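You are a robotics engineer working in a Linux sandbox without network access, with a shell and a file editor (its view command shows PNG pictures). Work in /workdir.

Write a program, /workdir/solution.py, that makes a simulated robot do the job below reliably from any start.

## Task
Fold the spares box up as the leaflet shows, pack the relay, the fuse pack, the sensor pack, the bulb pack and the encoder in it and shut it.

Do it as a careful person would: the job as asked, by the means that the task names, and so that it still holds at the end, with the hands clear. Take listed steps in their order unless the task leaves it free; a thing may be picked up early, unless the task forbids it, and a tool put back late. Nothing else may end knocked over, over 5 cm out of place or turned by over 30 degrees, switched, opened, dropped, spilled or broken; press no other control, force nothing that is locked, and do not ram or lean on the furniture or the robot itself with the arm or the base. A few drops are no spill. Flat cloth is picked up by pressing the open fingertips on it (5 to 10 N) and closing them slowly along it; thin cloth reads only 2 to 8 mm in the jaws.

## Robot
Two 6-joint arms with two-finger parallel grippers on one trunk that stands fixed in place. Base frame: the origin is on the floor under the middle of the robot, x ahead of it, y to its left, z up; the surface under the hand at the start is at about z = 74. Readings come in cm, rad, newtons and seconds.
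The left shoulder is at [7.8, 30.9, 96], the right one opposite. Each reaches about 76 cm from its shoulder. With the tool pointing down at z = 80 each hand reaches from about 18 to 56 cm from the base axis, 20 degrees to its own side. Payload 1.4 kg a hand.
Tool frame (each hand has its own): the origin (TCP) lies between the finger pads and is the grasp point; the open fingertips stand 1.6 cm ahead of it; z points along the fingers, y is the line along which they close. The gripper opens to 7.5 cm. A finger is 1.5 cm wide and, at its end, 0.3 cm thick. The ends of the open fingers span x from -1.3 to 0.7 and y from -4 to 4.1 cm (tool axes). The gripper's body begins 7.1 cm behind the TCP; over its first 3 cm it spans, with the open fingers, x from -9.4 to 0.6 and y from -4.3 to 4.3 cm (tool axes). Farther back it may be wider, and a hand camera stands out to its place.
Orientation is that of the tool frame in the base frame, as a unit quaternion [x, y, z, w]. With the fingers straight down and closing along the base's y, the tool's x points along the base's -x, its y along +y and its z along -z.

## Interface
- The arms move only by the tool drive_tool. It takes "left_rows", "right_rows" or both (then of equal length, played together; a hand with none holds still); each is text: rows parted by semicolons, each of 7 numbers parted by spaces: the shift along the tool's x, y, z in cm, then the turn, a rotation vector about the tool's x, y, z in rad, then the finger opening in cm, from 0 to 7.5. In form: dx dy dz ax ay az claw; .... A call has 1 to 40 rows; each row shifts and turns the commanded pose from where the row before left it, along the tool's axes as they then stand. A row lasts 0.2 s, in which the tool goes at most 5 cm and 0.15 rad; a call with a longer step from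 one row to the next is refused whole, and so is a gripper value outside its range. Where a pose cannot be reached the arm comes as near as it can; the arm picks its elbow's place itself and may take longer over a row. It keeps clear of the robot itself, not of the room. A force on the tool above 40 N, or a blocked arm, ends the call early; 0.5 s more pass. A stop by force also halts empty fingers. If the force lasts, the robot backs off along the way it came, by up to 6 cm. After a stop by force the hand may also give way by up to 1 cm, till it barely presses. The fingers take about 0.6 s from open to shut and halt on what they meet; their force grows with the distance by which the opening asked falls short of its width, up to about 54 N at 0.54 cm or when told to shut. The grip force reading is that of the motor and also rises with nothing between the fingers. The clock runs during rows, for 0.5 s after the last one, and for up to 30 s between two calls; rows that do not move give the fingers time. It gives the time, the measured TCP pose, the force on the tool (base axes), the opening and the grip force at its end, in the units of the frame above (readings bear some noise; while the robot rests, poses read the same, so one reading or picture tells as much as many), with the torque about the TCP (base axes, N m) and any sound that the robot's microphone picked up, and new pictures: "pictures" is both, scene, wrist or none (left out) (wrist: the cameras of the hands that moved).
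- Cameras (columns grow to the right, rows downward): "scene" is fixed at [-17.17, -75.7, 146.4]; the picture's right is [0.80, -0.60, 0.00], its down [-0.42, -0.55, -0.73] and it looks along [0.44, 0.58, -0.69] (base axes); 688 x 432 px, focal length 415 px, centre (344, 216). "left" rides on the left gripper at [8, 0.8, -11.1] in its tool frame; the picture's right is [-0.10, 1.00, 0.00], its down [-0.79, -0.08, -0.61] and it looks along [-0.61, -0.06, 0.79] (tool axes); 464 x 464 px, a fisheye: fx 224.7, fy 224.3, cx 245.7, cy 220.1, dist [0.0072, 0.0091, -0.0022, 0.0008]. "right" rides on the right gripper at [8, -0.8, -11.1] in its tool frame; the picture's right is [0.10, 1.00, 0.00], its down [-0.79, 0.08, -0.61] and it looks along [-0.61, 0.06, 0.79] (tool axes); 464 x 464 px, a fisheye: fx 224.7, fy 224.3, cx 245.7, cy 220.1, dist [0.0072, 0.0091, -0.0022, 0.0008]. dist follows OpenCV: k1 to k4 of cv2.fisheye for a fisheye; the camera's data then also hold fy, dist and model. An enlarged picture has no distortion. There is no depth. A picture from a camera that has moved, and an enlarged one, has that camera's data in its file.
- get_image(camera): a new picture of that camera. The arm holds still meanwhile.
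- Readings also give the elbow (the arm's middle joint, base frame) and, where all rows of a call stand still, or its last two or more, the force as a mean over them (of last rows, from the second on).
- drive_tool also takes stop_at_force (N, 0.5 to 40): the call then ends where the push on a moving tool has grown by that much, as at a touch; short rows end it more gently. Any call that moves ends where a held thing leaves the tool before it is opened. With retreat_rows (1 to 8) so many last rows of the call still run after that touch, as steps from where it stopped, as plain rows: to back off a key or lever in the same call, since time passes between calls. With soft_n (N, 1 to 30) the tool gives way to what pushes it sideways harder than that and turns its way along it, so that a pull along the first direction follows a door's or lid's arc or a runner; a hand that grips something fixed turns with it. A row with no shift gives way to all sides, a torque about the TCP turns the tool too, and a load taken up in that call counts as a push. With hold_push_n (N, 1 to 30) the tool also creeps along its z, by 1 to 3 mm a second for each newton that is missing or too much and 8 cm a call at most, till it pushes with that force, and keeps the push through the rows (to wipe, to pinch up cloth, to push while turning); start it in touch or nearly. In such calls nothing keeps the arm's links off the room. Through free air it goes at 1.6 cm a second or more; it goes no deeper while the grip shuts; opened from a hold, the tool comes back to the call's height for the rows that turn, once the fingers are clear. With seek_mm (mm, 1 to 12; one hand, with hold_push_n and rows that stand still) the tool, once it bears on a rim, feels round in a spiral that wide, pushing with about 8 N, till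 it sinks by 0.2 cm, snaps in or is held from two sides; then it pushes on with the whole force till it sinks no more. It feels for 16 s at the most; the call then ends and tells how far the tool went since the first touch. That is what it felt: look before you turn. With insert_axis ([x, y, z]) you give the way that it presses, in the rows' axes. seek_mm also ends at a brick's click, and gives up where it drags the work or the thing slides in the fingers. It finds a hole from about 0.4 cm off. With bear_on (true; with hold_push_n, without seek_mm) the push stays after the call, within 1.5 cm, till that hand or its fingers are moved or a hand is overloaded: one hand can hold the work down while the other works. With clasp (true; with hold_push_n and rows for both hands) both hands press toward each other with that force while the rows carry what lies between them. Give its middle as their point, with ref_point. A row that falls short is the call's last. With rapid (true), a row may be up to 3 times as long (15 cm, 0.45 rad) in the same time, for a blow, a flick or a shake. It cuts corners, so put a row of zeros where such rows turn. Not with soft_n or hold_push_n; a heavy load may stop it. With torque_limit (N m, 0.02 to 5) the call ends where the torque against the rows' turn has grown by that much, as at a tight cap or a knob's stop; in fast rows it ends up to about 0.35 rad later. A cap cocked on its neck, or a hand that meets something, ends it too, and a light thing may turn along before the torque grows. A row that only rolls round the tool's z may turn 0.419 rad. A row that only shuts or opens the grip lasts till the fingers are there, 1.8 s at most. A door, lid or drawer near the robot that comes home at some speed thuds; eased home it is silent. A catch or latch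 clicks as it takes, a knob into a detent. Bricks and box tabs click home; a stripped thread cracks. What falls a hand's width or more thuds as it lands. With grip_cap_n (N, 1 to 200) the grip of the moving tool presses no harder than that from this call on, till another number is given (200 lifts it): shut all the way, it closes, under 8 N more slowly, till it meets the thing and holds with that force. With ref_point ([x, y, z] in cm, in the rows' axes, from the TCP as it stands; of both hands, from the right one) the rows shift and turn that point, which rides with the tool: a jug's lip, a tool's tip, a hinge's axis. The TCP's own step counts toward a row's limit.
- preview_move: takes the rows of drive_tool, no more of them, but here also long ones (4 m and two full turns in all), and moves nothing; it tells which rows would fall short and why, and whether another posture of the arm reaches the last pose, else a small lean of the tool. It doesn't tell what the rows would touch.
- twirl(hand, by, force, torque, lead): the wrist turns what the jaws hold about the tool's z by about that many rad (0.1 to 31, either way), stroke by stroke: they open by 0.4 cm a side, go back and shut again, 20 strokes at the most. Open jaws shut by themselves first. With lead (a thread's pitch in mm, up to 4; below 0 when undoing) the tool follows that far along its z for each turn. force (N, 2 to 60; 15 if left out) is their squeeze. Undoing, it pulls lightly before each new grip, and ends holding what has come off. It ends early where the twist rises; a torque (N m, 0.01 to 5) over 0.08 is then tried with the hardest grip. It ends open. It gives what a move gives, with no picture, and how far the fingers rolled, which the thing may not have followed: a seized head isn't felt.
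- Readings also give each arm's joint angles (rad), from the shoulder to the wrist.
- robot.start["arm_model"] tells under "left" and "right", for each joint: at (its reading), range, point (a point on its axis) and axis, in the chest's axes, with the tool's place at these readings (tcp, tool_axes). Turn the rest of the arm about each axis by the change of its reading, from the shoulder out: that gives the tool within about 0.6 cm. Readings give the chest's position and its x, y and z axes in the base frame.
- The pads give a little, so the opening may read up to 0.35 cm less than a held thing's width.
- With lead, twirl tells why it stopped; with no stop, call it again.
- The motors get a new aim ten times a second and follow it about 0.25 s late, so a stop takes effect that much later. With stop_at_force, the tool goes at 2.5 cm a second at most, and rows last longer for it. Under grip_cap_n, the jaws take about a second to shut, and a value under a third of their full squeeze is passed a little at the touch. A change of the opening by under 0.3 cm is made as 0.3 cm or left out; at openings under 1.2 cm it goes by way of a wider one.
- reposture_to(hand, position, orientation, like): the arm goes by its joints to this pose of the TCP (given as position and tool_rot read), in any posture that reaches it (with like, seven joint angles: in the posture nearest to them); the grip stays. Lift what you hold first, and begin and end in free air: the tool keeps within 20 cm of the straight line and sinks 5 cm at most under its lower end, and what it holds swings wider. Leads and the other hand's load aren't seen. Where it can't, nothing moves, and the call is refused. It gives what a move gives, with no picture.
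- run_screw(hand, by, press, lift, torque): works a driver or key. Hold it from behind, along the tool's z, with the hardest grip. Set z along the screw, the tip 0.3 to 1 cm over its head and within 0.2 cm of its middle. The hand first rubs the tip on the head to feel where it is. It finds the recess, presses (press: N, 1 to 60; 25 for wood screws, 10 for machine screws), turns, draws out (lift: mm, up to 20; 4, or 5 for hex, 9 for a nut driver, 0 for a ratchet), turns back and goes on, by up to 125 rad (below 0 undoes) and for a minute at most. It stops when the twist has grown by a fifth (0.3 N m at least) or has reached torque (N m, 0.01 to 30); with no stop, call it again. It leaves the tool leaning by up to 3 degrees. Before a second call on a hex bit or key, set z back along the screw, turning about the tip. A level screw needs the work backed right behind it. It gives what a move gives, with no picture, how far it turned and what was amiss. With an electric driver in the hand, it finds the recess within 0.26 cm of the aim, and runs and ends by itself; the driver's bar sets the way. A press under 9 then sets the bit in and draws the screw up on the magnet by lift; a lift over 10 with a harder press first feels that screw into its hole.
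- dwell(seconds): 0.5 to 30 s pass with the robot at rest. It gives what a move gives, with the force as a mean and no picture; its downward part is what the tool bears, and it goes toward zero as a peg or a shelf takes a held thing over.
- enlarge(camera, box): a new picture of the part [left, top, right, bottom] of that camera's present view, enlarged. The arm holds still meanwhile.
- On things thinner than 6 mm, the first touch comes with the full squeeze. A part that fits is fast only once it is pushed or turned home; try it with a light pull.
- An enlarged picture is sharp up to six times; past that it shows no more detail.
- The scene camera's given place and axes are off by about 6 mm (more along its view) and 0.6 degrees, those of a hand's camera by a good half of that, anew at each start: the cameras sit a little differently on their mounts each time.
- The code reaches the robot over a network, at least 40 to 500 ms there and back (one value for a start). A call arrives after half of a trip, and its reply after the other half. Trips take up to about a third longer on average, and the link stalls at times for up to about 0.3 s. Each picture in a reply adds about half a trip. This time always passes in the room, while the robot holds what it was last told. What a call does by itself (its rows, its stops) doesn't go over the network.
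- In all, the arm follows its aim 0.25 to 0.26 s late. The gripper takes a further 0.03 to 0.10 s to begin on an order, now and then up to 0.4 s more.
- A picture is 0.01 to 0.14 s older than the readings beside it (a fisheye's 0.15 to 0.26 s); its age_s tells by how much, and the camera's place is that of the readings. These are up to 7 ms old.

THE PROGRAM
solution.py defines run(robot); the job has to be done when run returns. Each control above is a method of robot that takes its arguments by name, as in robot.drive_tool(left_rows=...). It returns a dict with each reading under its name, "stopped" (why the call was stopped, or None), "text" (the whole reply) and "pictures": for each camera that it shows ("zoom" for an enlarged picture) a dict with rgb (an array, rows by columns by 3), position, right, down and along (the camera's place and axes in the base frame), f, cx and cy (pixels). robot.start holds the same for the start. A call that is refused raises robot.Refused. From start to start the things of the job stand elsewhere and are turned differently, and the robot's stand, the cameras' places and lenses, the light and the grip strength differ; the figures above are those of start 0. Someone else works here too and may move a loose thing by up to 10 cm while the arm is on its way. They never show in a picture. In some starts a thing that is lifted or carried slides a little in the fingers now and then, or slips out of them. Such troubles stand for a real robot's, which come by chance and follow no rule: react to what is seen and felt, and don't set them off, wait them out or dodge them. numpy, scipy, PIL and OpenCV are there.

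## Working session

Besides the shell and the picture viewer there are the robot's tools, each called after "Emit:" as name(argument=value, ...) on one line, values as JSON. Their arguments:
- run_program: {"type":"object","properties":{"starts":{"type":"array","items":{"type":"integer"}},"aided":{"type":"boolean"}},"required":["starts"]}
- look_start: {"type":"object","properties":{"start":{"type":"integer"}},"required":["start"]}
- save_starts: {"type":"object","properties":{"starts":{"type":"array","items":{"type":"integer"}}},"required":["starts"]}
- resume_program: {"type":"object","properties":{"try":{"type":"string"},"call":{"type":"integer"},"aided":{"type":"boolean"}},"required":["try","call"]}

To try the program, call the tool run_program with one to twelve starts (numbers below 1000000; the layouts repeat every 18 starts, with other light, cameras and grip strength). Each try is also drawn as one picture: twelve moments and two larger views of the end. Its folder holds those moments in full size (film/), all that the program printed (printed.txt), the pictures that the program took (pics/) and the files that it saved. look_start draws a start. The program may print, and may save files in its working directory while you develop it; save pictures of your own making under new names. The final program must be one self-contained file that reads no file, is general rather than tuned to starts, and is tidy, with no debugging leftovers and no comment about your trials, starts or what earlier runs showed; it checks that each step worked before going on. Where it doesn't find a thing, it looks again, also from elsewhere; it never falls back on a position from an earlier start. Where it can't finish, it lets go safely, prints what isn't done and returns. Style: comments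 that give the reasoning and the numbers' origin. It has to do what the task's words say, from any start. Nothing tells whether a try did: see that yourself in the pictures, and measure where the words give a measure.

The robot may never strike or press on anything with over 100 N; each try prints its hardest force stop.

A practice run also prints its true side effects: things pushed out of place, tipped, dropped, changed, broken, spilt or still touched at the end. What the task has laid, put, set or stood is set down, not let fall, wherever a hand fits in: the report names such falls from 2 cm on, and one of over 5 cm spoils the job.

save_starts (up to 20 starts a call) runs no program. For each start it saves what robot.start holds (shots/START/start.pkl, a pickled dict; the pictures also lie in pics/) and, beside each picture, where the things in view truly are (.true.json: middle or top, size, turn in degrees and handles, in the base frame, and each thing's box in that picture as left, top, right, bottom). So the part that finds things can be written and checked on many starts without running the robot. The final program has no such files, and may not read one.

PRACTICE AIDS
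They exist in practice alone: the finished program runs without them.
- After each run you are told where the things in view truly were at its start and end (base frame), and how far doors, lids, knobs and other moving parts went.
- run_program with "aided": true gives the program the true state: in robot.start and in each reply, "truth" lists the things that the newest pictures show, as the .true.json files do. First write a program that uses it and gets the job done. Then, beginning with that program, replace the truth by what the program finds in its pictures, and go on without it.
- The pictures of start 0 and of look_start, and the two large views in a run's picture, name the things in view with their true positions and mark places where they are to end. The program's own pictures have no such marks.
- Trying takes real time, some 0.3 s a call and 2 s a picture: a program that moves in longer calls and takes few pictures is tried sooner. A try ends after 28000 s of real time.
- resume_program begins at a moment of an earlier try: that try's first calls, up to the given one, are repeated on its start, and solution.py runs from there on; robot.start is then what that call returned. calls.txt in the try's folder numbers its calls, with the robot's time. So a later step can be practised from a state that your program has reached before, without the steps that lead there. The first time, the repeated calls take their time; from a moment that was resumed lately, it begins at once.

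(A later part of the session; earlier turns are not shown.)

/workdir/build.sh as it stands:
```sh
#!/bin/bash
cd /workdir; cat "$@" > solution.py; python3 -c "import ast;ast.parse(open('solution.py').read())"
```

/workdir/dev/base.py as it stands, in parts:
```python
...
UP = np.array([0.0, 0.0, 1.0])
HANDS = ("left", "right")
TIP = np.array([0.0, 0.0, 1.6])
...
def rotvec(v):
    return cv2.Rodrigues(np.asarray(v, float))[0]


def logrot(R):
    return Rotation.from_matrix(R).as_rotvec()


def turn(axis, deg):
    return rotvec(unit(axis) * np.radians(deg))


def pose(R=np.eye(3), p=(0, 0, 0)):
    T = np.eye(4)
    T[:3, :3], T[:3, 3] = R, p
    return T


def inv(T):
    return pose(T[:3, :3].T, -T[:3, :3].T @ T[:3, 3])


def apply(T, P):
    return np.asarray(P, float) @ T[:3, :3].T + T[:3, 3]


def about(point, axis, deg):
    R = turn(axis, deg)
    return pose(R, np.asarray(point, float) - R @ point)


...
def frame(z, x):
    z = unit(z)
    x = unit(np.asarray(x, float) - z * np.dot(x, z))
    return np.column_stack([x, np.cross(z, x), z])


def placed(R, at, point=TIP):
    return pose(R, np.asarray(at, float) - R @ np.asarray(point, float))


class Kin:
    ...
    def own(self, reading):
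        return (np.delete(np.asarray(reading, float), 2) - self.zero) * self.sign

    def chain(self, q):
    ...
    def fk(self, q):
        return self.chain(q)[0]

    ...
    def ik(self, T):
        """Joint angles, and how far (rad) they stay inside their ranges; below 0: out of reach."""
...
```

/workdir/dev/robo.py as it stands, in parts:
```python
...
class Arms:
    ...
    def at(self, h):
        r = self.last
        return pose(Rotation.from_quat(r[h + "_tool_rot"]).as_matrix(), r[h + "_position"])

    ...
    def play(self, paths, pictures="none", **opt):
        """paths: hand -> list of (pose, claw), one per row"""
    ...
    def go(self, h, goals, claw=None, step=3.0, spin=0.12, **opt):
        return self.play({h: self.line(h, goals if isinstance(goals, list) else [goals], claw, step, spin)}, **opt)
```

```bash
cd /workdir; cat > dev/model.py <<'E'


# The blank, in cm, in the box's own frame: u across (toward its right side), v along (toward the lid), w up from the
# middle of the card. Each panel: parent, a point of its crease, the crease's axis, and its outline when flat.
CARD = 0.3


def _both(half):
    return half + [(-u, v) for u, v in half[::-1]]


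PANELS = {
    "base": (None, (0, 0), (1, 0), _both([(9.65, -8.16), (9.65, 8.16)])),
    "front": ("base", (0, -8.16), (-1, 0), _both([(9.8, -12.95), (9.8, -8.16)])),
    "top": ("front", (0, -12.95), (-1, 0), _both([(9.4, -13.63), (9.4, -12.95)])),
    "inner": ("top", (0, -13.63), (-1, 0), _both([(9.1, -18.3), (9.4, -13.63)])),
    "back": ("base", (0, 8.16), (1, 0), _both([(9.65, 8.16), (9.65, 13.0)])),
    "lid": ("back", (0, 13.0), (1, 0), _both([(9.25, 13.0), (9.25, 28.32)])),
    "flap": ("lid", (0, 28.32), (1, 0), _both([(8.7, 28.32), (7.55, 32.3)])),
}
for _n, _s in (("R", 1), ("L", -1)):
    _m = lambda pts: [(_s * u, v) for u, v in pts][::_s]
    PANELS["side" + _n] = ("base", (_s * 9.65, 0), (0, -_s), _m([(9.65, -7.82), (14.48, -7.82), (14.48, 7.82), (9.65, 7.82)]))
    PANELS["fear" + _n] = ("side" + _n, (0, -7.82), (-1, 0), _m([(10.0, -13.75), (13.3, -13.75), (14.27, -11.75), (14.27, -7.82), (10.0, -7.82)]))
    PANELS["bear" + _n] = ("side" + _n, (0, 7.82), (1, 0), _m([(10.0, 7.82), (14.27, 7.82), (14.27, 11.4), (13.3, 13.35), (10.0, 13.35)]))
    PANELS["wing" + _n] = ("lid", (_s * 9.17, 0), (0, -_s), _m([(9.17, 13.65), (10.0, 13.85), (11.2, 14.8), (12.4, 16.4), (13.2, 18.0), (13.2, 26.15), (9.17, 27.7)]))


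def panel_poses(B, ang):
    """Pose of every panel's flat coordinates, for base pose B and crease angles ang (degrees)."""
    out = {}
    for n, (parent, p, a, _) in PANELS.items():
        out[n] = B if parent is None else out[parent] @ about((*p, 0), (*a, 0), ang.get(n, 0.0))
    return out


class Cam:
    def __init__(self, pic):
        self.rgb = np.asarray(pic["rgb"])
        U, _, Vt = np.linalg.svd(np.column_stack([pic["right"], pic["down"], pic["along"]]))
        self.T = pose(U @ Vt, pic["position"])
        self.f = np.array([pic["f"], pic.get("fy", pic["f"])])
        self.c = np.array([pic["cx"], pic["cy"]], float) - 0.5
        self.k = pic["dist"] if pic.get("model") == "fisheye" else None

    def pixel(self, P, T=None):
        d = apply(inv(self.T if T is None else T), P)
        if self.k is None:
            return self.c + self.f * d[..., :2] / np.maximum(d[..., 2:], 1e-3)
        r = np.linalg.norm(d[..., :2], axis=-1, keepdims=True) + 1e-9
        t = np.arctan2(r, d[..., 2:])
        return self.c + self.f * d[..., :2] / r * t * np.polyval([*self.k[::-1], 1], t * t)

    def ray(self, px, T=None):
        m = (np.asarray(px, float) - self.c) / self.f
        if self.k is None:
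            d = np.concatenate([m, np.ones_like(m[..., :1])], -1)
        else:
            r = np.linalg.norm(m, axis=-1, keepdims=True) + 1e-9
            t = r
            for _ in range(5):
                t = r / np.polyval([*self.k[::-1], 1], t * t)
            d = np.concatenate([m / r * np.sin(t), np.cos(t)], -1)
        return d / np.linalg.norm(d, axis=-1, keepdims=True) @ (self.T if T is None else T)[:3, :3].T


def sample(img, px):
    px = np.asarray(px, np.float32)
    flat = px.reshape(-1, px.shape[-2], 2)
    out = cv2.remap(img, flat[..., 0], flat[..., 1], cv2.INTER_LINEAR, borderMode=cv2.BORDER_CONSTANT)
    return out.reshape(px.shape[:-1] + img.shape[2:])
E
cat > dev/flat.py <<'E'


def _outline():
    P, N = [], []
    polys = [np.array(p[3], np.float32) for p in PANELS.values()]
    for poly in polys:
        for a, b in zip(poly, np.roll(poly, -1, 0)):
            L = np.linalg.norm(b - a)
            n = np.array([b[1] - a[1], a[0] - b[0]]) / L
            for t in (np.arange(int(L / 0.5)) + 0.5) / max(1, int(L / 0.5)):
                p = a + t * (b - a)
                if all(cv2.pointPolygonTest(o, tuple(map(float, p + d * n)), False) < 0 for o in polys for d in (0.3, 0.8)):
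                    P.append((*p, CARD / 2)), N.append((*n, 0))
    return np.array(P), np.array(N)


OUT_P, OUT_N = _outline()


def fit_flat(cam, B, sig=(3.0, 0.1), ranges=(30, 20, 12, 8, 5, 3, 3)):
    f = cv2.GaussianBlur(cam.rgb.astype(np.float32), (0, 0), 0.7)
    tan = (f[..., 0] - f[..., 2]) / (f.sum(2) + 60)
    P, N = apply(B, OUT_P), OUT_N @ B[:3, :3].T
    x = np.zeros(6)
    T_of = lambda x: cam.T @ pose(rotvec(x[3:]), x[:3])
    for rng in ranges:
        T = T_of(x)
        px = cam.pixel(P, T)
        t = cam.pixel(P + 0.05 * np.cross(N, UP), T) - px
        n = np.c_[t[:, 1], -t[:, 0]] / np.linalg.norm(t, axis=1)[:, None]
        n *= np.sign(((cam.pixel(P + 0.05 * N, T) - px) * n).sum(1))[:, None]
        s = np.arange(-rng - 3, rng + 3.01, 0.5)
        line = px[:, None] + s[None, :, None] * n[:, None]
        prof, col = sample(tan, line), sample(f, line)
        warm = col[..., 0] - col[..., 2]
        g = (warm[:, 4:-8] - warm[:, 8:-4]) * (prof[:, :-12] > 0.06) * (prof[:, 12:] < -0.06)
        i = g.argmax(1)
        ok = (g.max(1) > 15) & (i > 0) & (i < g.shape[1] - 1)
        k = np.arange(len(i)); ic = np.clip(i, 1, g.shape[1] - 2)
        sub = 0.5 * (g[k, ic - 1] - g[k, ic + 1]) / np.minimum(g[k, ic - 1] - 2 * g[k, ic] + g[k, ic + 1], -1e-6)
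        hit = px + (s[6:-6][i] + 0.5 * np.clip(sub, -.5, .5))[:, None] * n
        if ok.sum() < 10: return None, 0, 0, None
        for _ in range(4):
            res = lambda x: ((cam.pixel(P[ok], T_of(x)) - hit[ok]) * n[ok]).sum(1)
            r = res(x)
            J = np.array([(res(x + 1e-4 * e) - r) / 1e-4 for e in np.eye(6)]).T
            w = 1 / (1 + (r / (rng / 4)) ** 2)
            W = np.repeat(1 / np.array(sig) ** 2, 3) * 10
            x -= np.linalg.solve(J.T @ (J * w[:, None]) + np.diag(W), J.T @ (w * r) + W * x)
    return T_of(x), int((abs(r) < 1.2).sum()), float(np.median(abs(r))), (hit[ok], r)
E
cat > tools/common.py <<'E'
import sys,json,glob,pickle,numpy as np,cv2
np.set_printoptions(precision=3,suppress=True,linewidth=200)
def load_src(*names):
    g={}
    exec(compile('\n'.join(open('/workdir/dev/'+n+'.py').read() for n in names),'src','exec'),g)
    return g
def pic(path):
    d=json.load(open(path[:-4]+'.json'));d['rgb']=cv2.imread(path)[...,::-1].copy();return d
def sheet(ims,cols,path,scale=1):
    ims=[cv2.resize(i,None,fx=scale,fy=scale,interpolation=cv2.INTER_AREA) if scale!=1 else i for i in ims]
    h=max(i.shape[0] for i in ims);w=max(i.shape[1] for i in ims)
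    W=np.zeros((h*((len(ims)+cols-1)//cols),w*cols,3),np.uint8)
    for k,i in enumerate(ims): W[k//cols*h:k//cols*h+i.shape[0],k%cols*w:k%cols*w+i.shape[1]]=i
    cv2.imwrite(path,W[...,::-1])
def truth0(s):
    T={}
    for c in ['scene','left','right']:
        for t in json.load(open(f'/workdir/shots/{s}/pics/000_{c}.true.json'))['things']: T.setdefault(t['name'],t)
    return T
E
cat > tools/cal.py <<'E'
from common import *
globals().update(load_src('base','model','flat'))
ims=[];DATA=[]
for run,s in (('004_start6',6),('004_start17',17)):
    b=truth0(s)['spares box'];B=pose(turn(UP,b['yaw']),[*b['centre'][:2],74.15])
    L=pickle.load(open(f'runs/{run}/log.pkl','rb'));st=pickle.load(open(f'shots/{s}/start.pkl','rb'))
    for h in HANDS:
        k=Kin(st,h)
        rs=[r for c,r in L if h+'_mean force' in r and h+'_position' in r]
        for f in sorted(glob.glob(f'runs/{run}/pics/*_{h}.png'))[1:]:
            cam=Cam(pic(f));T,n,m,dbg=fit_flat(cam,B)
            if T is None: continue
            r=min(rs,key=lambda r:abs(np.linalg.norm(cam.T[:3,3]-apply(pose(Rotation.from_quat(r[h+'_tool_rot']).as_matrix(),r[h+'_position']),[8,.8 if h=='left' else -.8,-11.1]))))
            q=k.own(r[h+'_joint angles']);Tt=k.fk(q)
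            E=T@inv(cam.T)
            print(s,h,n,round(m,2),'tip err',apply(E,apply(Tt,TIP))-apply(Tt,TIP),'rot tool',np.degrees(Tt[:3,:3].T@logrot(E[:3,:3])),'q',q)
            DATA.append((s,h,q,cam.T,T,n))
            im=cam.rgb.copy()
            for p in cam.pixel(apply(B,OUT_P)): cv2.circle(im,tuple(int(v) for v in p),1,(255,0,0),-1)
            for p in cam.pixel(apply(B,OUT_P),T): cv2.circle(im,tuple(int(round(v)) for v in p),1,(0,255,0),-1)
            ims.append(im)
sheet(ims[::7][:6],3,'/tmp/a.png')
pickle.dump(DATA,open('/tmp/cal.pkl','wb'))
E
export PYTHONPATH=tools; python3 tools/cal.py | cut -c1-150
```

```text
Traceback (most recent call last):
  File "/workdir/tools/cal.py", line 1, in <module>
    from common import *
  File "/workdir/tools/common.py", line 1, in <module>
    import sys,json,glob,pickle,numpy as np,cv2
ModuleNotFoundError: No module named 'cv2'
```

View /tmp/a.png

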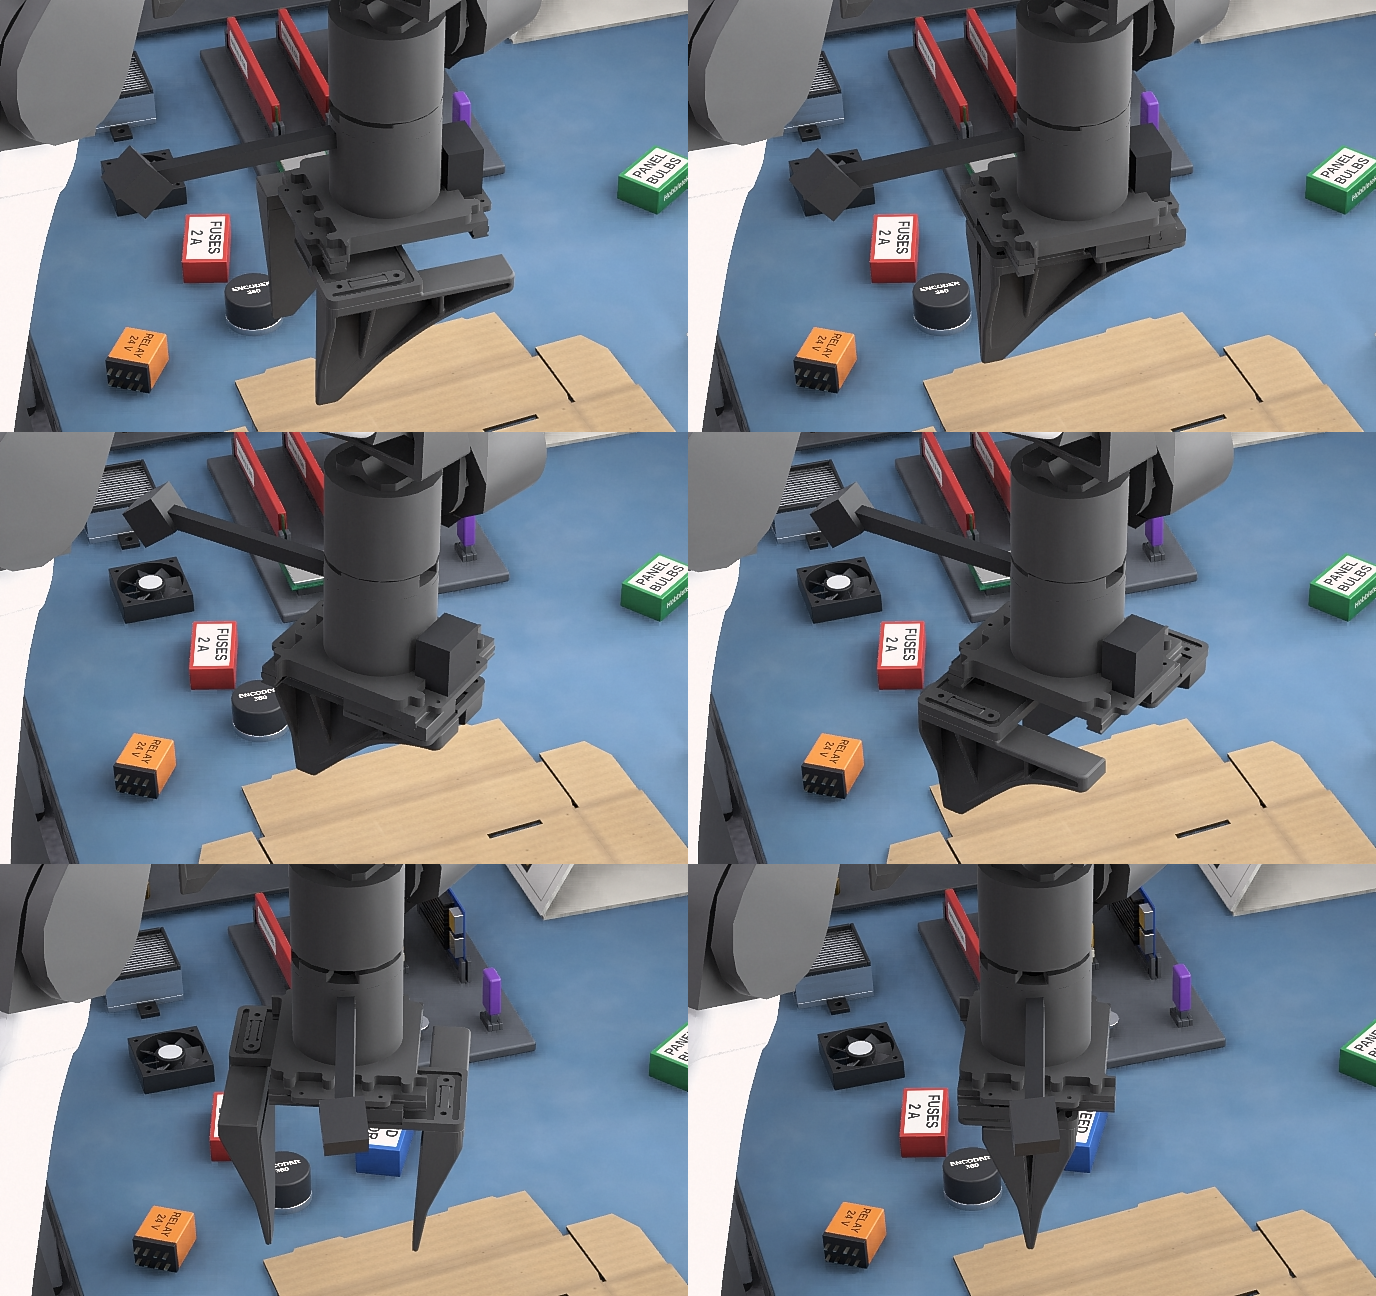

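```bash
cd /workdir; python3 tools/cal.py | cut -c1-150
```

```text
6 left 215 0.15 tip err [0.2   0.715 0.174] rot tool [-0.694  1.065  0.288] q [-0.572  0.508  1.813  0.499 -0.323  1.405]
6 left 263 0.14 tip err [-0.468  0.196 -0.19 ] rot tool [-0.622 -0.654  0.464] q [-0.965  0.6    1.744  0.276  0.197 -1.026]
6 left 203 0.14 tip err [0.087 0.594 0.075] rot tool [-0.686  0.86   0.069] q [-0.946  0.644  1.482  0.756  0.113  0.831]
6 left 195 0.14 tip err [-0.41   0.17   0.122] rot tool [-0.946 -0.566  0.301] q [-0.679  0.993  0.969  1.222 -0.304 -0.435]
6 left 198 0.08 tip err [-0.111  0.667 -0.075] rot tool [-0.875  0.701  0.587] q [-1.084  0.511  1.906  0.127  0.396  0.632]
6 left 250 0.11 tip err [-0.53   0.39   0.144] rot tool [-1.021 -0.1    0.574] q [-0.401  0.606  1.546  0.763 -0.482  0.159]
6 left 199 0.09 tip err [ 0.149  0.737 -0.227] rot tool [-0.868  0.99   0.361] q [-0.965  0.527  1.738  0.346 -0.225  0.752]
6 left 145 0.15 tip err [-0.738 -0.235  0.402] rot tool [-0.404 -0.173  0.166] q [-0.798  0.34   2.019  0.675  0.365 -1.119]
6 left 203 0.1 tip err [-0.693  0.203  0.181] rot tool [-0.957 -0.271  0.428] q [-0.492  1.044  0.723  1.063 -0.217 -0.213]
6 left 224 0.14 tip err [-0.554  0.234  0.281] rot tool [-0.793 -0.262  0.059] q [-0.716  0.328  1.881  0.75   0.145 -0.351]
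6 left 195 0.18 tip err [-0.54   0.2    0.032] rot tool [-0.818 -0.311  0.12 ] q [-0.932  0.696  1.627  0.593  0.513 -0.733]
6 left 258 0.14 tip err [-0.719  0.202  0.093] rot tool [-0.699 -0.317  0.562] q [-0.745  0.195  2.199  0.222  0.148 -0.408]
6 left 210 0.11 tip err [0.062 0.723 0.156] rot tool [-0.723  0.798  0.316] q [-1.007  0.346  2.128  0.154  0.183  0.86 ]
6 left 222 0.13 tip err [ 0.19   0.419 -0.128] rot tool [-0.574  1.229  0.424] q [-0.73   1.002  0.747  1.306 -0.442  1.36 ]
6 right 109 0.14 tip err [ 0.214 -0.989 -0.576] rot tool [-0.898  1.605 -2.141] q [ 0.852  0.531  1.937  0.023 -0.251 -0.119]
6 right 152 0.1 tip err [-0.045 -0.666 -0.388] rot tool [-1.175  1.307 -1.718] q [ 0.627  0.36   2.227  0.044  0.016 -0.429]
6 right 178 0.16 tip err [-0.054 -0.384  0.071] rot tool [-1.343  0.427 -1.682] q [ 0.445  0.803  1.257  1.07  -0.092 -0.712]
6 right 153 0.13 tip err [-0.342 -0.086 -0.3  ] rot tool [-0.034  0.998 -0.679] q [0.059 0.483 2.028 0.108 0.634 0.36 ]
6 right 151 0.08 tip err [ 0.17  -0.605 -0.464] rot tool [-1.882  0.341 -1.676] q [ 0.49   0.246  2.48  -0.25  -0.056 -0.96 ]
6 right 265 0.12 tip err [-0.123 -0.84  -0.282] rot tool [ 0.951  1.318 -2.029] q [ 0.81   0.056  2.229  0.503 -0.258  0.96 ]
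6 right 207 0.11 tip err [-0.137 -0.456  0.191] rot tool [-0.158  1.016 -1.195] q [0.354 0.672 1.415 1.073 0.327 0.333]
6 right 171 0.14 tip err [ 0.212 -0.722  0.237] rot tool [ 0.468  1.016 -0.862] q [0.581 0.744 1.541 0.955 0.346 0.759]
6 right 148 0.13 tip err [-0.282 -0.054 -0.091] rot tool [ 0.884  1.085 -1.087] q [0.086 0.62  1.833 0.379 0.391 1.052]
6 right 164 0.17 tip err [-0.025 -0.99  -0.194] rot tool [ 0.126  1.913 -2.618] q [ 0.881  0.62   1.609  0.609 -0.539  0.656]
6 right 138 0.12 tip err [-0.422 -0.491 -0.417] rot tool [ 0.714  1.301 -2.221] q [ 0.609  0.714  1.26   0.737 -0.288  0.775]
6 right 236 0.12 tip err [-0.159 -0.219  0.14 ] rot tool [-1.341  0.83  -1.685] q [ 0.279  0.738  1.223  1.134 -0.124 -0.405]
6 right 205 0.12 tip err [ 0.072 -0.461  0.181] rot tool [-1.03   1.071 -1.559] q [ 0.382  0.831  1.241  1.154 -0.23  -0.11 ]
6 right 216 0.13 tip err [-0.369 -0.41  -0.255] rot tool [ 0.908  1.262 -1.523] q [ 0.335  0.307  1.986  0.435 -0.038  0.951]
17 left 169 0.17 tip err [ 0.362  0.527 -0.333] rot tool [-2.12  -0.746  4.375] q [-0.873  0.798  1.438  0.799 -0.087 -0.979]
17 left 169 0.21 tip err [0.641 0.341 0.261] rot tool [-1.463  1.592  4.94 ] q [-0.981  0.67   1.484  0.833  0.412  0.166]
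17 left 213 0.2 tip err [ 0.499  0.561 -0.621] rot tool [-2.037 -0.729  5.09 ] q [-1.025  0.684  1.58   0.36   0.207 -1.023]
17 left 153 0.25 tip err [0.672 0.3   0.231] rot tool [-0.885  1.923  5.094] q [-1.009  0.646  1.632  0.586  0.412  0.419]
17 left 208 0.21 tip err [ 0.2    0.318 -0.279] rot tool [-2.263  0.217  4.387] q [-0.754  1.098  0.777  1.304 -0.295 -0.442]
17 left 167 0.23 tip err [0.737 0.278 0.108] rot tool [-0.664  1.973  5.14 ] q [-1.079  0.447  1.772  0.485  0.394  0.531]
17 left 207 0.21 tip err [ 0.174  0.149 -0.244] rot tool [-1.444  1.587  4.125] q [-0.487  0.635  1.491  0.784 -0.473  0.154]
17 left 178 0.14 tip err [0.719 0.304 0.123] rot tool [-1.808  1.308  4.882] q [-1.1    0.672  1.358  0.995  0.291 -0.04 ]
17 left 147 0.15 tip err [0.025 0.22  0.086] rot tool [-1.855 -0.931  5.127] q [-0.894  0.384  1.95   0.705  0.365 -1.112]
17 left 159 0.13 tip err [ 0.702 -0.073 -0.181] rot tool [0.984 2.029 4.769] q [-1.059  0.428  2.094  0.033 -0.074  1.262]
17 left 129 0.27 tip err [ 0.574 -0.02   0.018] rot tool [0.613 2.077 4.544] q [-0.773  0.737  1.307  0.934 -0.094  1.194]
17 left 138 0.13 tip err [-0.062  0.289 -0.208] rot tool [-1.868  1.322  4.498] q [-0.532  0.88   1.145  0.696 -0.154 -0.264]
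17 left 149 0.13 tip err [ 0.823  0.381 -0.563] rot tool [-0.385  2.359  4.252] q [-0.932  0.744  1.491  0.26  -0.229  0.696]
17 left 155 0.15 tip err [0.323 0.269 0.234] rot tool [-1.832 -0.644  5.259] q [-0.974  0.579  1.822  0.675  0.53  -0.838]
17 right 128 0.11 tip err [ 0.361 -1.576 -1.189] rot tool [0.849 2.858 1.194] q [ 0.833  0.443  2.084 -0.033 -0.263 -0.115]
17 right 142 0.12 tip err [-0.068 -1.263 -1.049] rot tool [0.006 2.911 1.786] q [ 0.579  0.264  2.351  0.016  0.011 -0.429]
17 right 161 0.1 tip err [-0.17  -0.921 -0.081] rot tool [-0.69   2.374  1.831] q [ 0.384  0.696  1.44   0.991 -0.098 -0.71 ]
17 right 147 0.13 tip err [-0.305  0.22  -0.92 ] rot tool [1.79  1.784 3.678] q [-0.026  0.414  2.131  0.082  0.639  0.337]
17 right 130 0.13 tip err [ 0.055 -1.175 -1.126] rot tool [-1.374  2.306  1.823] q [ 0.428  0.175  2.574 -0.269 -0.061 -0.956]
17 right 174 0.11 tip err [-0.336 -0.919 -0.063] rot tool [1.17  2.474 2.086] q [ 0.459  0.942  0.84   1.407  0.026 -0.126]
17 right 246 0.15 tip err [ 0.092 -1.157 -0.894] rot tool [3.152 0.697 1.376] q [ 0.766 -0.075  2.334  0.518 -0.251  0.962]
17 right 136 0.14 tip err [-0.295 -0.521 -1.019] rot tool [2.921 1.32  2.744] q [0.443 0.398 2.169 0.058 0.274 0.648]
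17 right 151 0.15 tip err [-0.013 -0.861 -0.076] rot tool [2.827 0.72  3.219] q [0.525 0.646 1.731 0.878 0.346 0.73 ]
17 right 153 0.12 tip err [-0.34   0.049 -0.691] rot tool [2.684 1.277 2.829] q [0.07  0.335 2.313 0.155 0.313 0.709]
17 right 188 0.11 tip err [-0.02  -0.627 -1.176] rot tool [-1.755  1.675  3.643] q [ 0.101 -0.147  2.557  0.291  0.578 -1.175]
17 right 187 0.17 tip err [-0.199 -0.016 -0.117] rot tool [2.981 0.344 2.532] q [0.178 0.892 1.079 1.257 0.163 1.011]
17 right 138 0.11 tip err [-0.015 -1.637 -0.571] rot tool [-1.187  2.775  3.123] q [ 0.55   0.946  0.935  1.182  0.278 -0.834]
17 right 176 0.14 tip err [ 0.162 -1.59  -0.508] rot tool [2.667 1.957 1.632] q [ 0.885  0.361  2.079  0.511 -0.19   0.56 ]
```

```bash
cd /workdir; cat > tools/cal2.py <<'E'
from common import *
globals().update(load_src('base','model','flat'))
from scipy.optimize import least_squares
D=pickle.load(open('/tmp/cal.pkl','rb'))
def grav(k,q):
    T,P,A=k.chain(q)
    ms=[(1.0,(P[1]+P[2])/2,2),(0.9,(P[2]+P[3])/2,3),(0.45,(P[3]+P[4])/2,4),(0.9,apply(T,[-4.4,0,-11]),6)]
    tau=np.zeros(6)
    for m,c,n in ms:
        for j in range(n): tau[j]+=np.cross(c-P[j],[0,0,-9.81*m])@A[j]/100
    return tau
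for s in (6,17):
  st=pickle.load(open(f'shots/{s}/start.pkl','rb'))
  for h in HANDS:
    k=Kin(st,h);d=[x for x in D if x[0]==s and x[1]==h]
    for name,use in (('off',[0]),('off+cam',[0,1]),('off+cam+base',[0,1,2]),('off+cam+flex',[0,1,3]),('off+cam+gain',[0,1,4]),('off+cam+play',[0,1,5]),('all',[0,1,2,3])):
        def res(x,prior=True):
            X=np.zeros((6,6));X[use]=x.reshape(-1,6);out=[]
            for _,_,q,C,T,n in d:
                M=inv(k.fk(q))@C
                g=grav(k,q)
                F=pose(rotvec(X[2,3:]),X[2,:3]+k.base)@pose(p=-k.base)@k.fk(q+X[0]+X[3]*g+X[4]*(q-[0,.5,1.6,.7,0,0])+X[5]*np.tanh(g/.1))@M@pose(rotvec(X[1,3:]),X[1,:3])
                tip=apply(inv(M),TIP)
                out.append(np.r_[apply(F,tip)-apply(T,tip),np.degrees(logrot(F[:3,:3].T@T[:3,:3]))*.3])
            out=np.array(out)
            if not prior: return out
            S=np.array([[.05]*6,[.3]*3+[.006]*3,[.3]*3+[.005]*3,[.002,.002,.002,.01,.01,.01],[.02]*6,[.01]*6])
            return np.r_[out.ravel()/.06,x/S[use].ravel()]
        o=least_squares(res,np.zeros(6*len(use)));r=res(o.x,False)
        print(s,h,name,'rms',np.sqrt((r**2).mean(0)),(o.x.reshape(-1,6)*100).round(1).tolist() if name in('off+cam+flex','off+cam+gain') else '')
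E
python3 tools/cal2.py
```

```text
6 left off rms [0.343 0.283 0.204 0.093 0.074 0.091] 
6 left off+cam rms [0.104 0.084 0.165 0.089 0.038 0.053] 
6 left off+cam+base rms [0.088 0.064 0.096 0.045 0.034 0.043] 
6 left off+cam+flex rms [0.105 0.072 0.151 0.091 0.038 0.044] [[-0.3, -1.5, 0.9, -0.4, 1.2, 0.2], [-16.9, -27.7, -45.3, 0.4, 0.4, 0.5], [0.0, 0.1, -0.1, 1.2, 0.6, 0.0]]
6 left off+cam+gain rms [0.093 0.072 0.149 0.085 0.045 0.052] [[-1.0, -0.3, 0.1, 0.2, 1.2, 0.1], [-16.1, -24.3, -49.6, 0.2, 0.4, 0.4], [-0.8, 0.7, 0.1, -0.7, -0.7, -0.0]]
6 left off+cam+play rms [0.098 0.082 0.165 0.085 0.041 0.055] 
6 left all rms [0.08  0.055 0.088 0.047 0.034 0.04 ] 
6 right off rms [0.18  0.252 0.126 0.066 0.072 0.048] 
6 right off+cam rms [0.175 0.253 0.12  0.064 0.064 0.044] 
6 right off+cam+base rms [0.112 0.091 0.066 0.073 0.041 0.047] 
6 right off+cam+flex rms [0.122 0.231 0.072 0.064 0.074 0.04 ] [[-1.0, 1.6, -2.4, 3.0, 1.2, -3.7], [-10.0, -17.1, 2.8, -0.2, 0.1, 0.1], [0.0, -0.1, 0.1, 1.8, 0.0, 0.0]]
6 right off+cam+gain rms [0.128 0.138 0.065 0.048 0.09  0.063] [[-0.1, 2.0, -2.4, 3.3, 1.2, -3.8], [-8.8, -5.5, -21.3, -0.5, 0.1, 0.1], [-2.0, -1.1, -0.0, -0.7, -0.8, -0.0]]
6 right off+cam+play rms [0.124 0.244 0.102 0.056 0.077 0.038] 
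6 right all rms [0.092 0.092 0.047 0.053 0.032 0.035] 
17 left off rms [0.17  0.218 0.137 0.063 0.036 0.041] 
17 left off+cam rms [0.169 0.198 0.117 0.058 0.044 0.035] 
17 left off+cam+base rms [0.092 0.108 0.062 0.055 0.032 0.048] 
17 left off+cam+flex rms [0.164 0.154 0.101 0.056 0.052 0.042] [[-0.3, 3.0, -3.7, 3.3, 2.7, 7.6], [-9.5, -14.3, 6.0, 0.3, 0.1, 0.3], [-0.0, -0.1, -0.1, 1.8, -0.7, 0.0]]
17 left off+cam+gain rms [0.097 0.092 0.1   0.063 0.057 0.055] [[-2.4, 3.2, -4.3, 3.6, 2.8, 7.6], [-5.9, 3.1, -15.7, 0.0, 0.1, 0.3], [-2.4, -0.7, 0.2, -0.9, -0.2, 0.1]]
17 left off+cam+play rms [0.158 0.172 0.117 0.056 0.058 0.041] 
17 left all rms [0.082 0.083 0.05  0.045 0.039 0.046] 
17 right off rms [0.268 0.477 0.318 0.099 0.073 0.06 ] 
17 right off+cam rms [0.286 0.375 0.208 0.093 0.098 0.092] 
17 right off+cam+base rms [0.07  0.121 0.05  0.062 0.029 0.046] 
17 right off+cam+flex rms [0.176 0.345 0.115 0.124 0.127 0.094] [[-1.1, 3.8, -4.3, 5.0, -1.8, 2.6], [-10.1, -57.2, 8.7, 0.1, -0.4, -0.1], [-0.0, -0.2, 0.2, 1.9, -2.8, 0.0]]
17 right off+cam+gain rms [0.173 0.194 0.123 0.097 0.15  0.096] [[0.3, 3.8, -4.1, 5.1, -1.7, 2.5], [-5.5, -37.2, -22.2, -0.3, -0.2, -0.1], [-3.3, -1.6, 0.4, 0.1, -0.1, 0.1]]
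17 right off+cam+play rms [0.216 0.318 0.195 0.098 0.147 0.076] 
17 right all rms [0.058 0.11  0.041 0.056 0.035 0.043] 
```

```bash
cd /workdir; cat > dev/xh.py <<'E'

import pickle
np.set_printoptions(precision=2,suppress=True,linewidth=200)
SHORT={'front wall':'front','wall top':'top','inner wall':'inner','left front ear':'fearL','right front ear':'fearR','left back ear':'bearL','right back ear':'bearR','left side':'sideL','right side':'sideR','back wall':'back','lid':'lid','lid flap':'flap','left lid wing':'wingL','right lid wing':'wingR'}
class X(Arms):
    def __init__(s,robot):
        super().__init__(robot); s.E={h:np.eye(4) for h in HANDS}; s.ang={}; s.B=None
        s.tr(robot.start,'start')
    def tr(s,r,tag=''):
        seen={}
        for t in r.get('truth',[]):
            if t['name']=='spares box':
                s.B=pose(turn(UP,t['yaw']),[*t['centre'][:2],74.15]); seen['box']=(*t['centre'],t['yaw'],t['tilt'])
            elif t['name'][11:] in SHORT:
                n=SHORT[t['name'][11:]]; s.ang[n]=t['now']
                if abs(t['now'])>0.5: seen[n]=t['now']
        f=' '.join('%s tip%s F%s op%.2f'%(h[0],apply(inv(s.B)@s.E[h]@s.at(h),TIP),np.array(r[h+'_force']).round(0),r[h+'_opening']) for h in HANDS if h+'_force' in r)
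        snd=[l for l in r['text'].split('\n') if 'sound' in l or 'heard' in l]
        print('%.0f'%r['time_s'],tag,seen,f,*snd)
    def w(s,h,T): return inv(s.E[h])@s.B0@T
    def cal(s,h):
        r=s.play({h:[(s.cmd[h],s.claw[h])]*2},pictures='wrist')
        cam=Cam(r['pictures'][h]);T,n,m,_=fit_flat(cam,s.B0)
        s.E[h]=T@inv(cam.T); print('cal',h,n,m)
    def mv(s,h,goals,tag=None,pic='wrist',**kw):
        goals=goals if isinstance(goals,list) else [goals]
        G=[(s.w(h,g[0]),g[1]) if isinstance(g,tuple) else s.w(h,g) for g in goals]
        for g in G:
            q,m=s.kin[h].ik(g[0] if isinstance(g,tuple) else g)
            if m<0: print('unreachable',h,q,m)
        r=s.go(h,G,pictures=pic if tag else 'none',**kw)
        if tag: s.tr(r,tag)
        return r
    def zoom(s,P,half=16):
        c=Cam(s.robot.start['pictures']['scene']) if 'scene' in s.robot.start['pictures'] else s.sc
        p=apply(s.B0,P);x,y=c.pixel(p);w=half*c.f[0]/np.linalg.norm(p-c.T[:3,3])
        return s.robot.enlarge(camera='scene',box=[int(x-w),int(y-w*.62),int(x+w),int(y+w*.62)])
E
cat > dev/e2.py <<'E'

def run(robot):
    A=X(robot);A.B0=A.B.copy()
    # holder
    Rh=frame([0,0.55,-0.83],[0.3,-1,0])
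    A.mv('left',[placed(Rh,[0,-16,18]),placed(Rh,[-1,-9,9])],claw=0);A.cal('left')
    Rw=lambda lam: turn([0,1,0],lam)@frame([0,0,-1],[0,1,0])
    R=Rw(25); sgn=np.sign(R[0,1]); OP=4.0
    pad=lambda op: np.array([-0.3,sgn*op/2,1.6])
    A.mv('right',placed(R,[16,2,7],pad(OP)),claw=OP);A.cal('right')
    A.mv('left',[placed(Rh,[-1,-5,2])],'hover')
    A.mv('left',[placed(Rh,[-1,-5,-2.0])],'hold',step=1)
    A.mv('right',[placed(R,[15.8,2,2],pad(OP)),placed(R,[15.8,2,-0.9],pad(OP))],'down',step=1)
    A.mv('right',[placed(R,[13.8,2,-0.5],pad(OP))],'touch',step=.5)
    A.zoom([10,0,2],10)
    for a in (10,20,30,45):
        r=np.radians(a)
        A.mv('right',[placed(R,[9.65+4.0*np.cos(r),2,4.0*np.sin(r)+.3],pad(OP))],'arc%d'%a,step=.5)
    A.zoom([10,0,2],10)
    A.mv('right',[placed(R,[16,2,3],pad(OP))],'release',step=1)
    A.tr(robot.dwell(seconds=5));A.tr(robot.get_image(camera='right'),'later')
    for top in (70,90,110,130):
        A.mv('right',[placed(R,[15,2,.6],pad(OP))],step=1)
        A.mv('right',[placed(Rw(max(-25,min(25,90-a))),[9.65+3*np.cos(np.radians(a)),2,3*np.sin(np.radians(a))],pad(OP)) for a in range(20,top+1,10)],'to%d'%top,step=1)
        A.mv('right',[placed(R,[13,2,2.5],pad(OP))],'release',step=1)
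    A.tr(robot.dwell(seconds=20));A.tr(robot.get_image(camera='right'),'later')
    A.zoom([10,0,2],14)
E
./build.sh dev/base.py dev/robo.py dev/model.py dev/flat.py dev/xh.py dev/e2.py
```

```text
(no output)
```

Emit:
run_program(starts=[6], aided=true)

```text
start 6: the program crashed; ended at 28 s after 17 calls; force stops 0; side effects: spares is still touched; picture: runs/005_start6/film.png
truly, at the start (base frame, cm): spares box middle [41.3, -9.2, 74.1], turned -175.0 degrees; relay middle [25.2, 11.3, 75.1], turned -124.0 degrees; spares box inside top [41.4, -9.4, 74.3], turned -175.0 degrees; fuse pack middle [32.4, 21.8, 74.9], turned -107.0 degrees; sensor pack middle [41.8, 17.6, 75.1], turned -118.0 degrees; bulb pack middle [64.5, 19.7, 75.0], turned 35.0 degrees; encoder middle [33.7, 14.4, 75.2], turned -2.0 degrees; spares box right side middle [29.3, -10.2, 74.1], turned to 0.0 degrees (shut 90.0, open 0.0); processor fan middle [30.1, 31.0, 74.7], turned -90.0 degrees; processor middle [41.1, 28.2, 76.0], turned -90.0 degrees; spares box right back ear middle [30.2, -20.7, 74.1], turned to 0.0 degrees (shut 90.0, open 0.0); spares box right front ear middle [28.4, 0.5, 74.1], turned to -0.0 degrees (shut 90.0, open 0.0); spares box back wall middle [42.2, -19.7, 74.1], turned to -0.0 degrees (shut 90.0, open 0.0); red memory module middle [40.4, 39.2, 76.4], turned -90.0 degrees; coin cell middle [47.1, 28.2, 76.0], turned -90.0 degrees; spares box front wall middle [40.4, 1.3, 74.1], turned to -0.0 degrees (shut 90.0, open 0.0)
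truly, at the end (base frame, cm): spares box middle [41.6, -9.6, 74.1], turned -175.0 degrees; spares box inside top [41.6, -9.8, 74.3], turned -175.0 degrees; fuse pack middle [32.4, 21.8, 74.9], turned -107.0 degrees; sensor pack middle [41.8, 17.6, 75.1], turned -118.0 degrees; bulb pack middle [64.5, 19.7, 75.0], turned 35.0 degrees; encoder middle [33.7, 14.4, 75.2], turned -2.0 degrees; spares box right side middle [29.6, -10.6, 74.2], turned to 0.0 degrees (shut 90.0, open 0.0); spares box front wall middle [40.8, 0.9, 74.1], turned to 0.0 degrees (shut 90.0, open 0.0); spares box wall top middle [40.6, 3.7, 74.2], turned to -0.0 degrees (shut 90.0, open 0.0); spares box right back ear middle [30.5, -21.1, 74.2], turned to 0.0 degrees (shut 90.0, open 0.0); spares box inner wall middle [40.3, 6.4, 74.2], turned to -0.0 degrees (shut 90.0, open 0.0); spares box left side middle [53.7, -8.6, 74.2], turned to 0.0 degrees (shut 90.0, open 0.0); spares box left front ear middle [52.8, 2.1, 74.2], turned to 0.0 degrees (shut 90.0, open 0.0); spares box right front ear middle [28.7, 0.1, 74.2], turned to 0.0 degrees (shut 90.0, open 0.0); spares box back wall middle [42.5, -20.1, 74.2], turned to 0.0 degrees (shut 90.0, open 0.0); spares box left back ear middle [54.5, -19.1, 74.2], turned to 0.0 degrees (shut 90.0, open 0.0)
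truly, parts that move: spares box right side turns from 90 (shut) to 0 (open) degrees: 0 at the start, 0 to 0 on the way, 0 at the end; spares box right back ear turns from 90 (shut) to 0 (open) degrees: 0 at the start, 0 to 0 on the way, 0 at the end; spares box right front ear turns from 90 (shut) to 0 (open) degrees: -0 at the start, -0 to -0 on the way, 0 at the end; spares box back wall turns from 90 (shut) to 0 (open) degrees: -0 at the start, -0 to -0 on the way, 0 at the end; spares box front wall turns from 90 (shut) to 0 (open) degrees: -0 at the start, -0 to -0 on the way, 0 at the end; spares box wall top turns from 90 (shut) to 0 (open) degrees: -0 at the start, -0 to -0 on the way, -0 at the end; spares box inner wall turns from 90 (shut) to 0 (open) degrees: 0 at the start, 0 to 0 on the way, -0 at the end; spares box left front ear turns from 90 (shut) to 0 (open) degrees: -0 at the start, -0 to -0 on the way, 0 at the end
0 start {'box': (41.3, -9.2, 74.1, -175.0, 0)} l tip[  7.62 -34.98  19.31] F[-1.  0.  0.] op7.49 r tip[ 9.72  0.26 19.43] F[ 1.  0. -1.] op7.49
cal left 244 0.10868318486111406
cal right 179 0.11370532661767405
11 hover {'box': (41.3, -9.2, 74.1, -175.0, 0)} l tip[-0.85 -5.17  2.46] F[-8.  8.  1.] op0.00 r tip[13.88  3.18  7.5 ] F[ 2.  4. -1.] op3.89
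12 hold {'box': (41.6, -9.5, 74.1, -175.0, 0)} l tip[-1.34 -4.71  0.49] F[-4.  3.  7.] op0.00 r tip[14.17  2.86  7.5 ] F[ 1.  2. -1.] op3.89
14 down {'box': (41.6, -9.6, 74.1, -175.0, 0)} l tip[-1.37 -4.8   0.47] F[-2.  3.  9.] op0.00 r tip[14.07  1.64  0.94] F[-4. -3. 14.] op3.89
16 touch {'box': (41.6, -9.6, 74.1, -175.0, 0)} l tip[-1.37 -4.78  0.48] F[-2.  4.  8.] op0.00 r tip[13.83  1.78  0.83] F[-13.  -2.  15.] op3.93
18 arc10 {'box': (41.6, -9.6, 74.1, -175.0, 0)} l tip[-1.35 -4.77  0.49] F[-3.  4.  8.] op0.00 r tip[12.88  2.41  1.14] F[-1. -0. -4.] op3.89
19 arc20 {'box': (41.6, -9.6, 74.1, -175.0, 0)} l tip[-1.35 -4.77  0.49] F[-4.  2.  9.] op0.00 r tip[12.43  1.96  1.93] F[-0.  0. -4.] op3.89
20 arc30 {'box': (41.6, -9.6, 74.1, -175.0, 0)} l tip[-1.35 -4.76  0.49] F[-4.  3.  8.] op0.00 r tip[12.1   1.91  2.5 ] F[-1.  0. -4.] op3.89
21 arc45 {'box': (41.6, -9.6, 74.1, -175.0, 0)} l tip[-1.35 -4.75  0.49] F[-4.  4.  8.] op0.00 r tip[11.39  2.05  3.37] F[ 0.  2. -5.] op3.89
22 release {'box': (41.6, -9.6, 74.1, -175.0, 0)} l tip[-1.36 -4.75  0.49] F[-2.  3.  7.] op0.00 r tip[14.22  1.74  3.59] F[ 3.  4. -1.] op3.89
28  {'box': (41.6, -9.6, 74.1, -175.0, 0)} l tip[-1.36 -4.75  0.49] F[-3.  4.  8.] op0.00 r tip[14.22  1.74  3.59] F[ 3.  2. -1.] op3.89
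Traceback (most recent call last):
  File "solution.py", line 351, in run
    A.tr(robot.dwell(seconds=5));A.tr(robot.get_image(camera='right'),'later')
                                 ~~~~^^^^^^^^^^^^^^^^^^^^^^^^^^^^^^^^^^^^^^^^^
  File "solution.py", line 312, in tr
    print('%.0f'%r['time_s'],tag,seen,f,*snd)
                 ~^^^^^^^^^^
KeyError: 'time_s'
```

```bash
cd /workdir; cat $(ls -d runs/*/ | tail -1)printed.txt
```

```text
0 start {'box': (41.3, -9.2, 74.1, -175.0, 0)} l tip[  7.62 -34.98  19.31] F[-1.  0.  0.] op7.49 r tip[ 9.72  0.26 19.43] F[ 1.  0. -1.] op7.49
cal left 244 0.10868318486111406
cal right 179 0.11370532661767405
11 hover {'box': (41.3, -9.2, 74.1, -175.0, 0)} l tip[-0.85 -5.17  2.46] F[-8.  8.  1.] op0.00 r tip[13.88  3.18  7.5 ] F[ 2.  4. -1.] op3.89
12 hold {'box': (41.6, -9.5, 74.1, -175.0, 0)} l tip[-1.34 -4.71  0.49] F[-4.  3.  7.] op0.00 r tip[14.17  2.86  7.5 ] F[ 1.  2. -1.] op3.89
14 down {'box': (41.6, -9.6, 74.1, -175.0, 0)} l tip[-1.37 -4.8   0.47] F[-2.  3.  9.] op0.00 r tip[14.07  1.64  0.94] F[-4. -3. 14.] op3.89
16 touch {'box': (41.6, -9.6, 74.1, -175.0, 0)} l tip[-1.37 -4.78  0.48] F[-2.  4.  8.] op0.00 r tip[13.83  1.78  0.83] F[-13.  -2.  15.] op3.93
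18 arc10 {'box': (41.6, -9.6, 74.1, -175.0, 0)} l tip[-1.35 -4.77  0.49] F[-3.  4.  8.] op0.00 r tip[12.88  2.41  1.14] F[-1. -0. -4.] op3.89
19 arc20 {'box': (41.6, -9.6, 74.1, -175.0, 0)} l tip[-1.35 -4.77  0.49] F[-4.  2.  9.] op0.00 r tip[12.43  1.96  1.93] F[-0.  0. -4.] op3.89
20 arc30 {'box': (41.6, -9.6, 74.1, -175.0, 0)} l tip[-1.35 -4.76  0.49] F[-4.  3.  8.] op0.00 r tip[12.1   1.91  2.5 ] F[-1.  0. -4.] op3.89
21 arc45 {'box': (41.6, -9.6, 74.1, -175.0, 0)} l tip[-1.35 -4.75  0.49] F[-4.  4.  8.] op0.00 r tip[11.39  2.05  3.37] F[ 0.  2. -5.] op3.89
22 release {'box': (41.6, -9.6, 74.1, -175.0, 0)} l tip[-1.36 -4.75  0.49] F[-2.  3.  7.] op0.00 r tip[14.22  1.74  3.59] F[ 3.  4. -1.] op3.89
28  {'box': (41.6, -9.6, 74.1, -175.0, 0)} l tip[-1.36 -4.75  0.49] F[-3.  4.  8.] op0.00 r tip[14.22  1.74  3.59] F[ 3.  2. -1.] op3.89
Traceback (most recent call last):
  File "solution.py", line 351, in run
    A.tr(robot.dwell(seconds=5));A.tr(robot.get_image(camera='right'),'later')
                                 ~~~~^^^^^^^^^^^^^^^^^^^^^^^^^^^^^^^^^^^^^^^^^
  File "solution.py", line 312, in tr
    print('%.0f'%r['time_s'],tag,seen,f,*snd)
                 ~^^^^^^^^^^
KeyError: 'time_s'
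```

```bash
cd /workdir; sed -i "s/r\['time_s'\],tag/r.get('time_s',0),tag/" dev/xh.py; cat > dev/e3.py <<'E'

def run(robot):
    A=X(robot);A.B0=A.B.copy()
    h='right'
    R0=turn([1,0,0],-15)@frame([0,0,-1],[0,1,0])
    Rw=lambda lam: turn([0,1,0],lam)@R0
    print(R0)
    outer=lambda op: np.array([0.3*0,op/2,1.6]); inner=lambda op: np.array([0,-op/2,1.6])
    V=2
    A.mv(h,placed(Rw(8),[15.3,V,7],outer(7.5)),claw=7.5);A.cal(h)
    A.mv(h,[placed(Rw(8),[15.3,V,1.5],outer(7.5)),placed(Rw(8),[15.3,V,-0.5],outer(7.5))],'down',step=1)
    A.mv(h,[(placed(Rw(3),[15.0,V,-0.6],outer(7.2)),7.2),(placed(Rw(2),[14.6,V,-0.6],outer(6.3)),6.3)],'close',step=.2)
    A.zoom([10,0,2],10)
    for a,op in ((5,5.9),(12,5.5),(20,5.2),(30,4.9)):
        r=np.radians(a)
        u=14.5-op
        A.mv(h,[(placed(Rw(-a),[u,V,-0.5],inner(op)),op)],'tilt%d'%a,step=.3,spin=.04)
    A.zoom([10,0,2],10)
    A.mv(h,[(placed(Rw(-30),[9.2,V,-0.5],inner(6.5)),6.5)],'release',step=.3)
    A.tr(robot.dwell(seconds=5));A.tr(robot.get_image(camera='right'),'later')
    for top in (30,30):
        a=np.radians(A.ang['sideR']); A.B0=A.B.copy()
        A.mv(h,[(placed(Rw(0),[9.2,V,-0.5],inner(6.5)),6.5)],'again',step=1)
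        op=4.83*np.cos(a)-0.1
        A.mv(h,[(placed(Rw(0),[9.4,V,-0.5],inner(op)),op)],'close',step=.2)
        for b in (10,20,30):
            A.mv(h,[(placed(Rw(-b),[9.4,V,-0.5],inner(op)),op)],'tilt%d'%b,step=.3,spin=.04)
        A.mv(h,[(placed(Rw(-30),[9.2,V,-0.5],inner(6.5)),6.5)],'release',step=.3)
    for top in (0,15,30):
        A.mv(h,[(placed(Rw(0),[9.2,V,-0.3],inner(6)),6)],step=1)
        A.mv(h,[(placed(Rw(0),[9.4,V,-0.3],inner(.2)),.2)],'pinch',step=.3)
        A.mv(h,[(placed(Rw(-top),[9.4,V,-0.3],inner(0)),0)],'over%d'%top,step=.3,spin=.05)
        A.mv(h,[(placed(Rw(0),[9.4,V,0.3],inner(0)),0),(placed(Rw(0),[9.65,V,1.5]),6)],'release',step=.5)
    A.tr(robot.dwell(seconds=20));A.tr(robot.get_image(camera='right'),'later')
    A.zoom([10,0,2],14)
E
./build.sh dev/base.py dev/robo.py dev/model.py dev/flat.py dev/xh.py dev/e3.py
```

```text
(no output)
```

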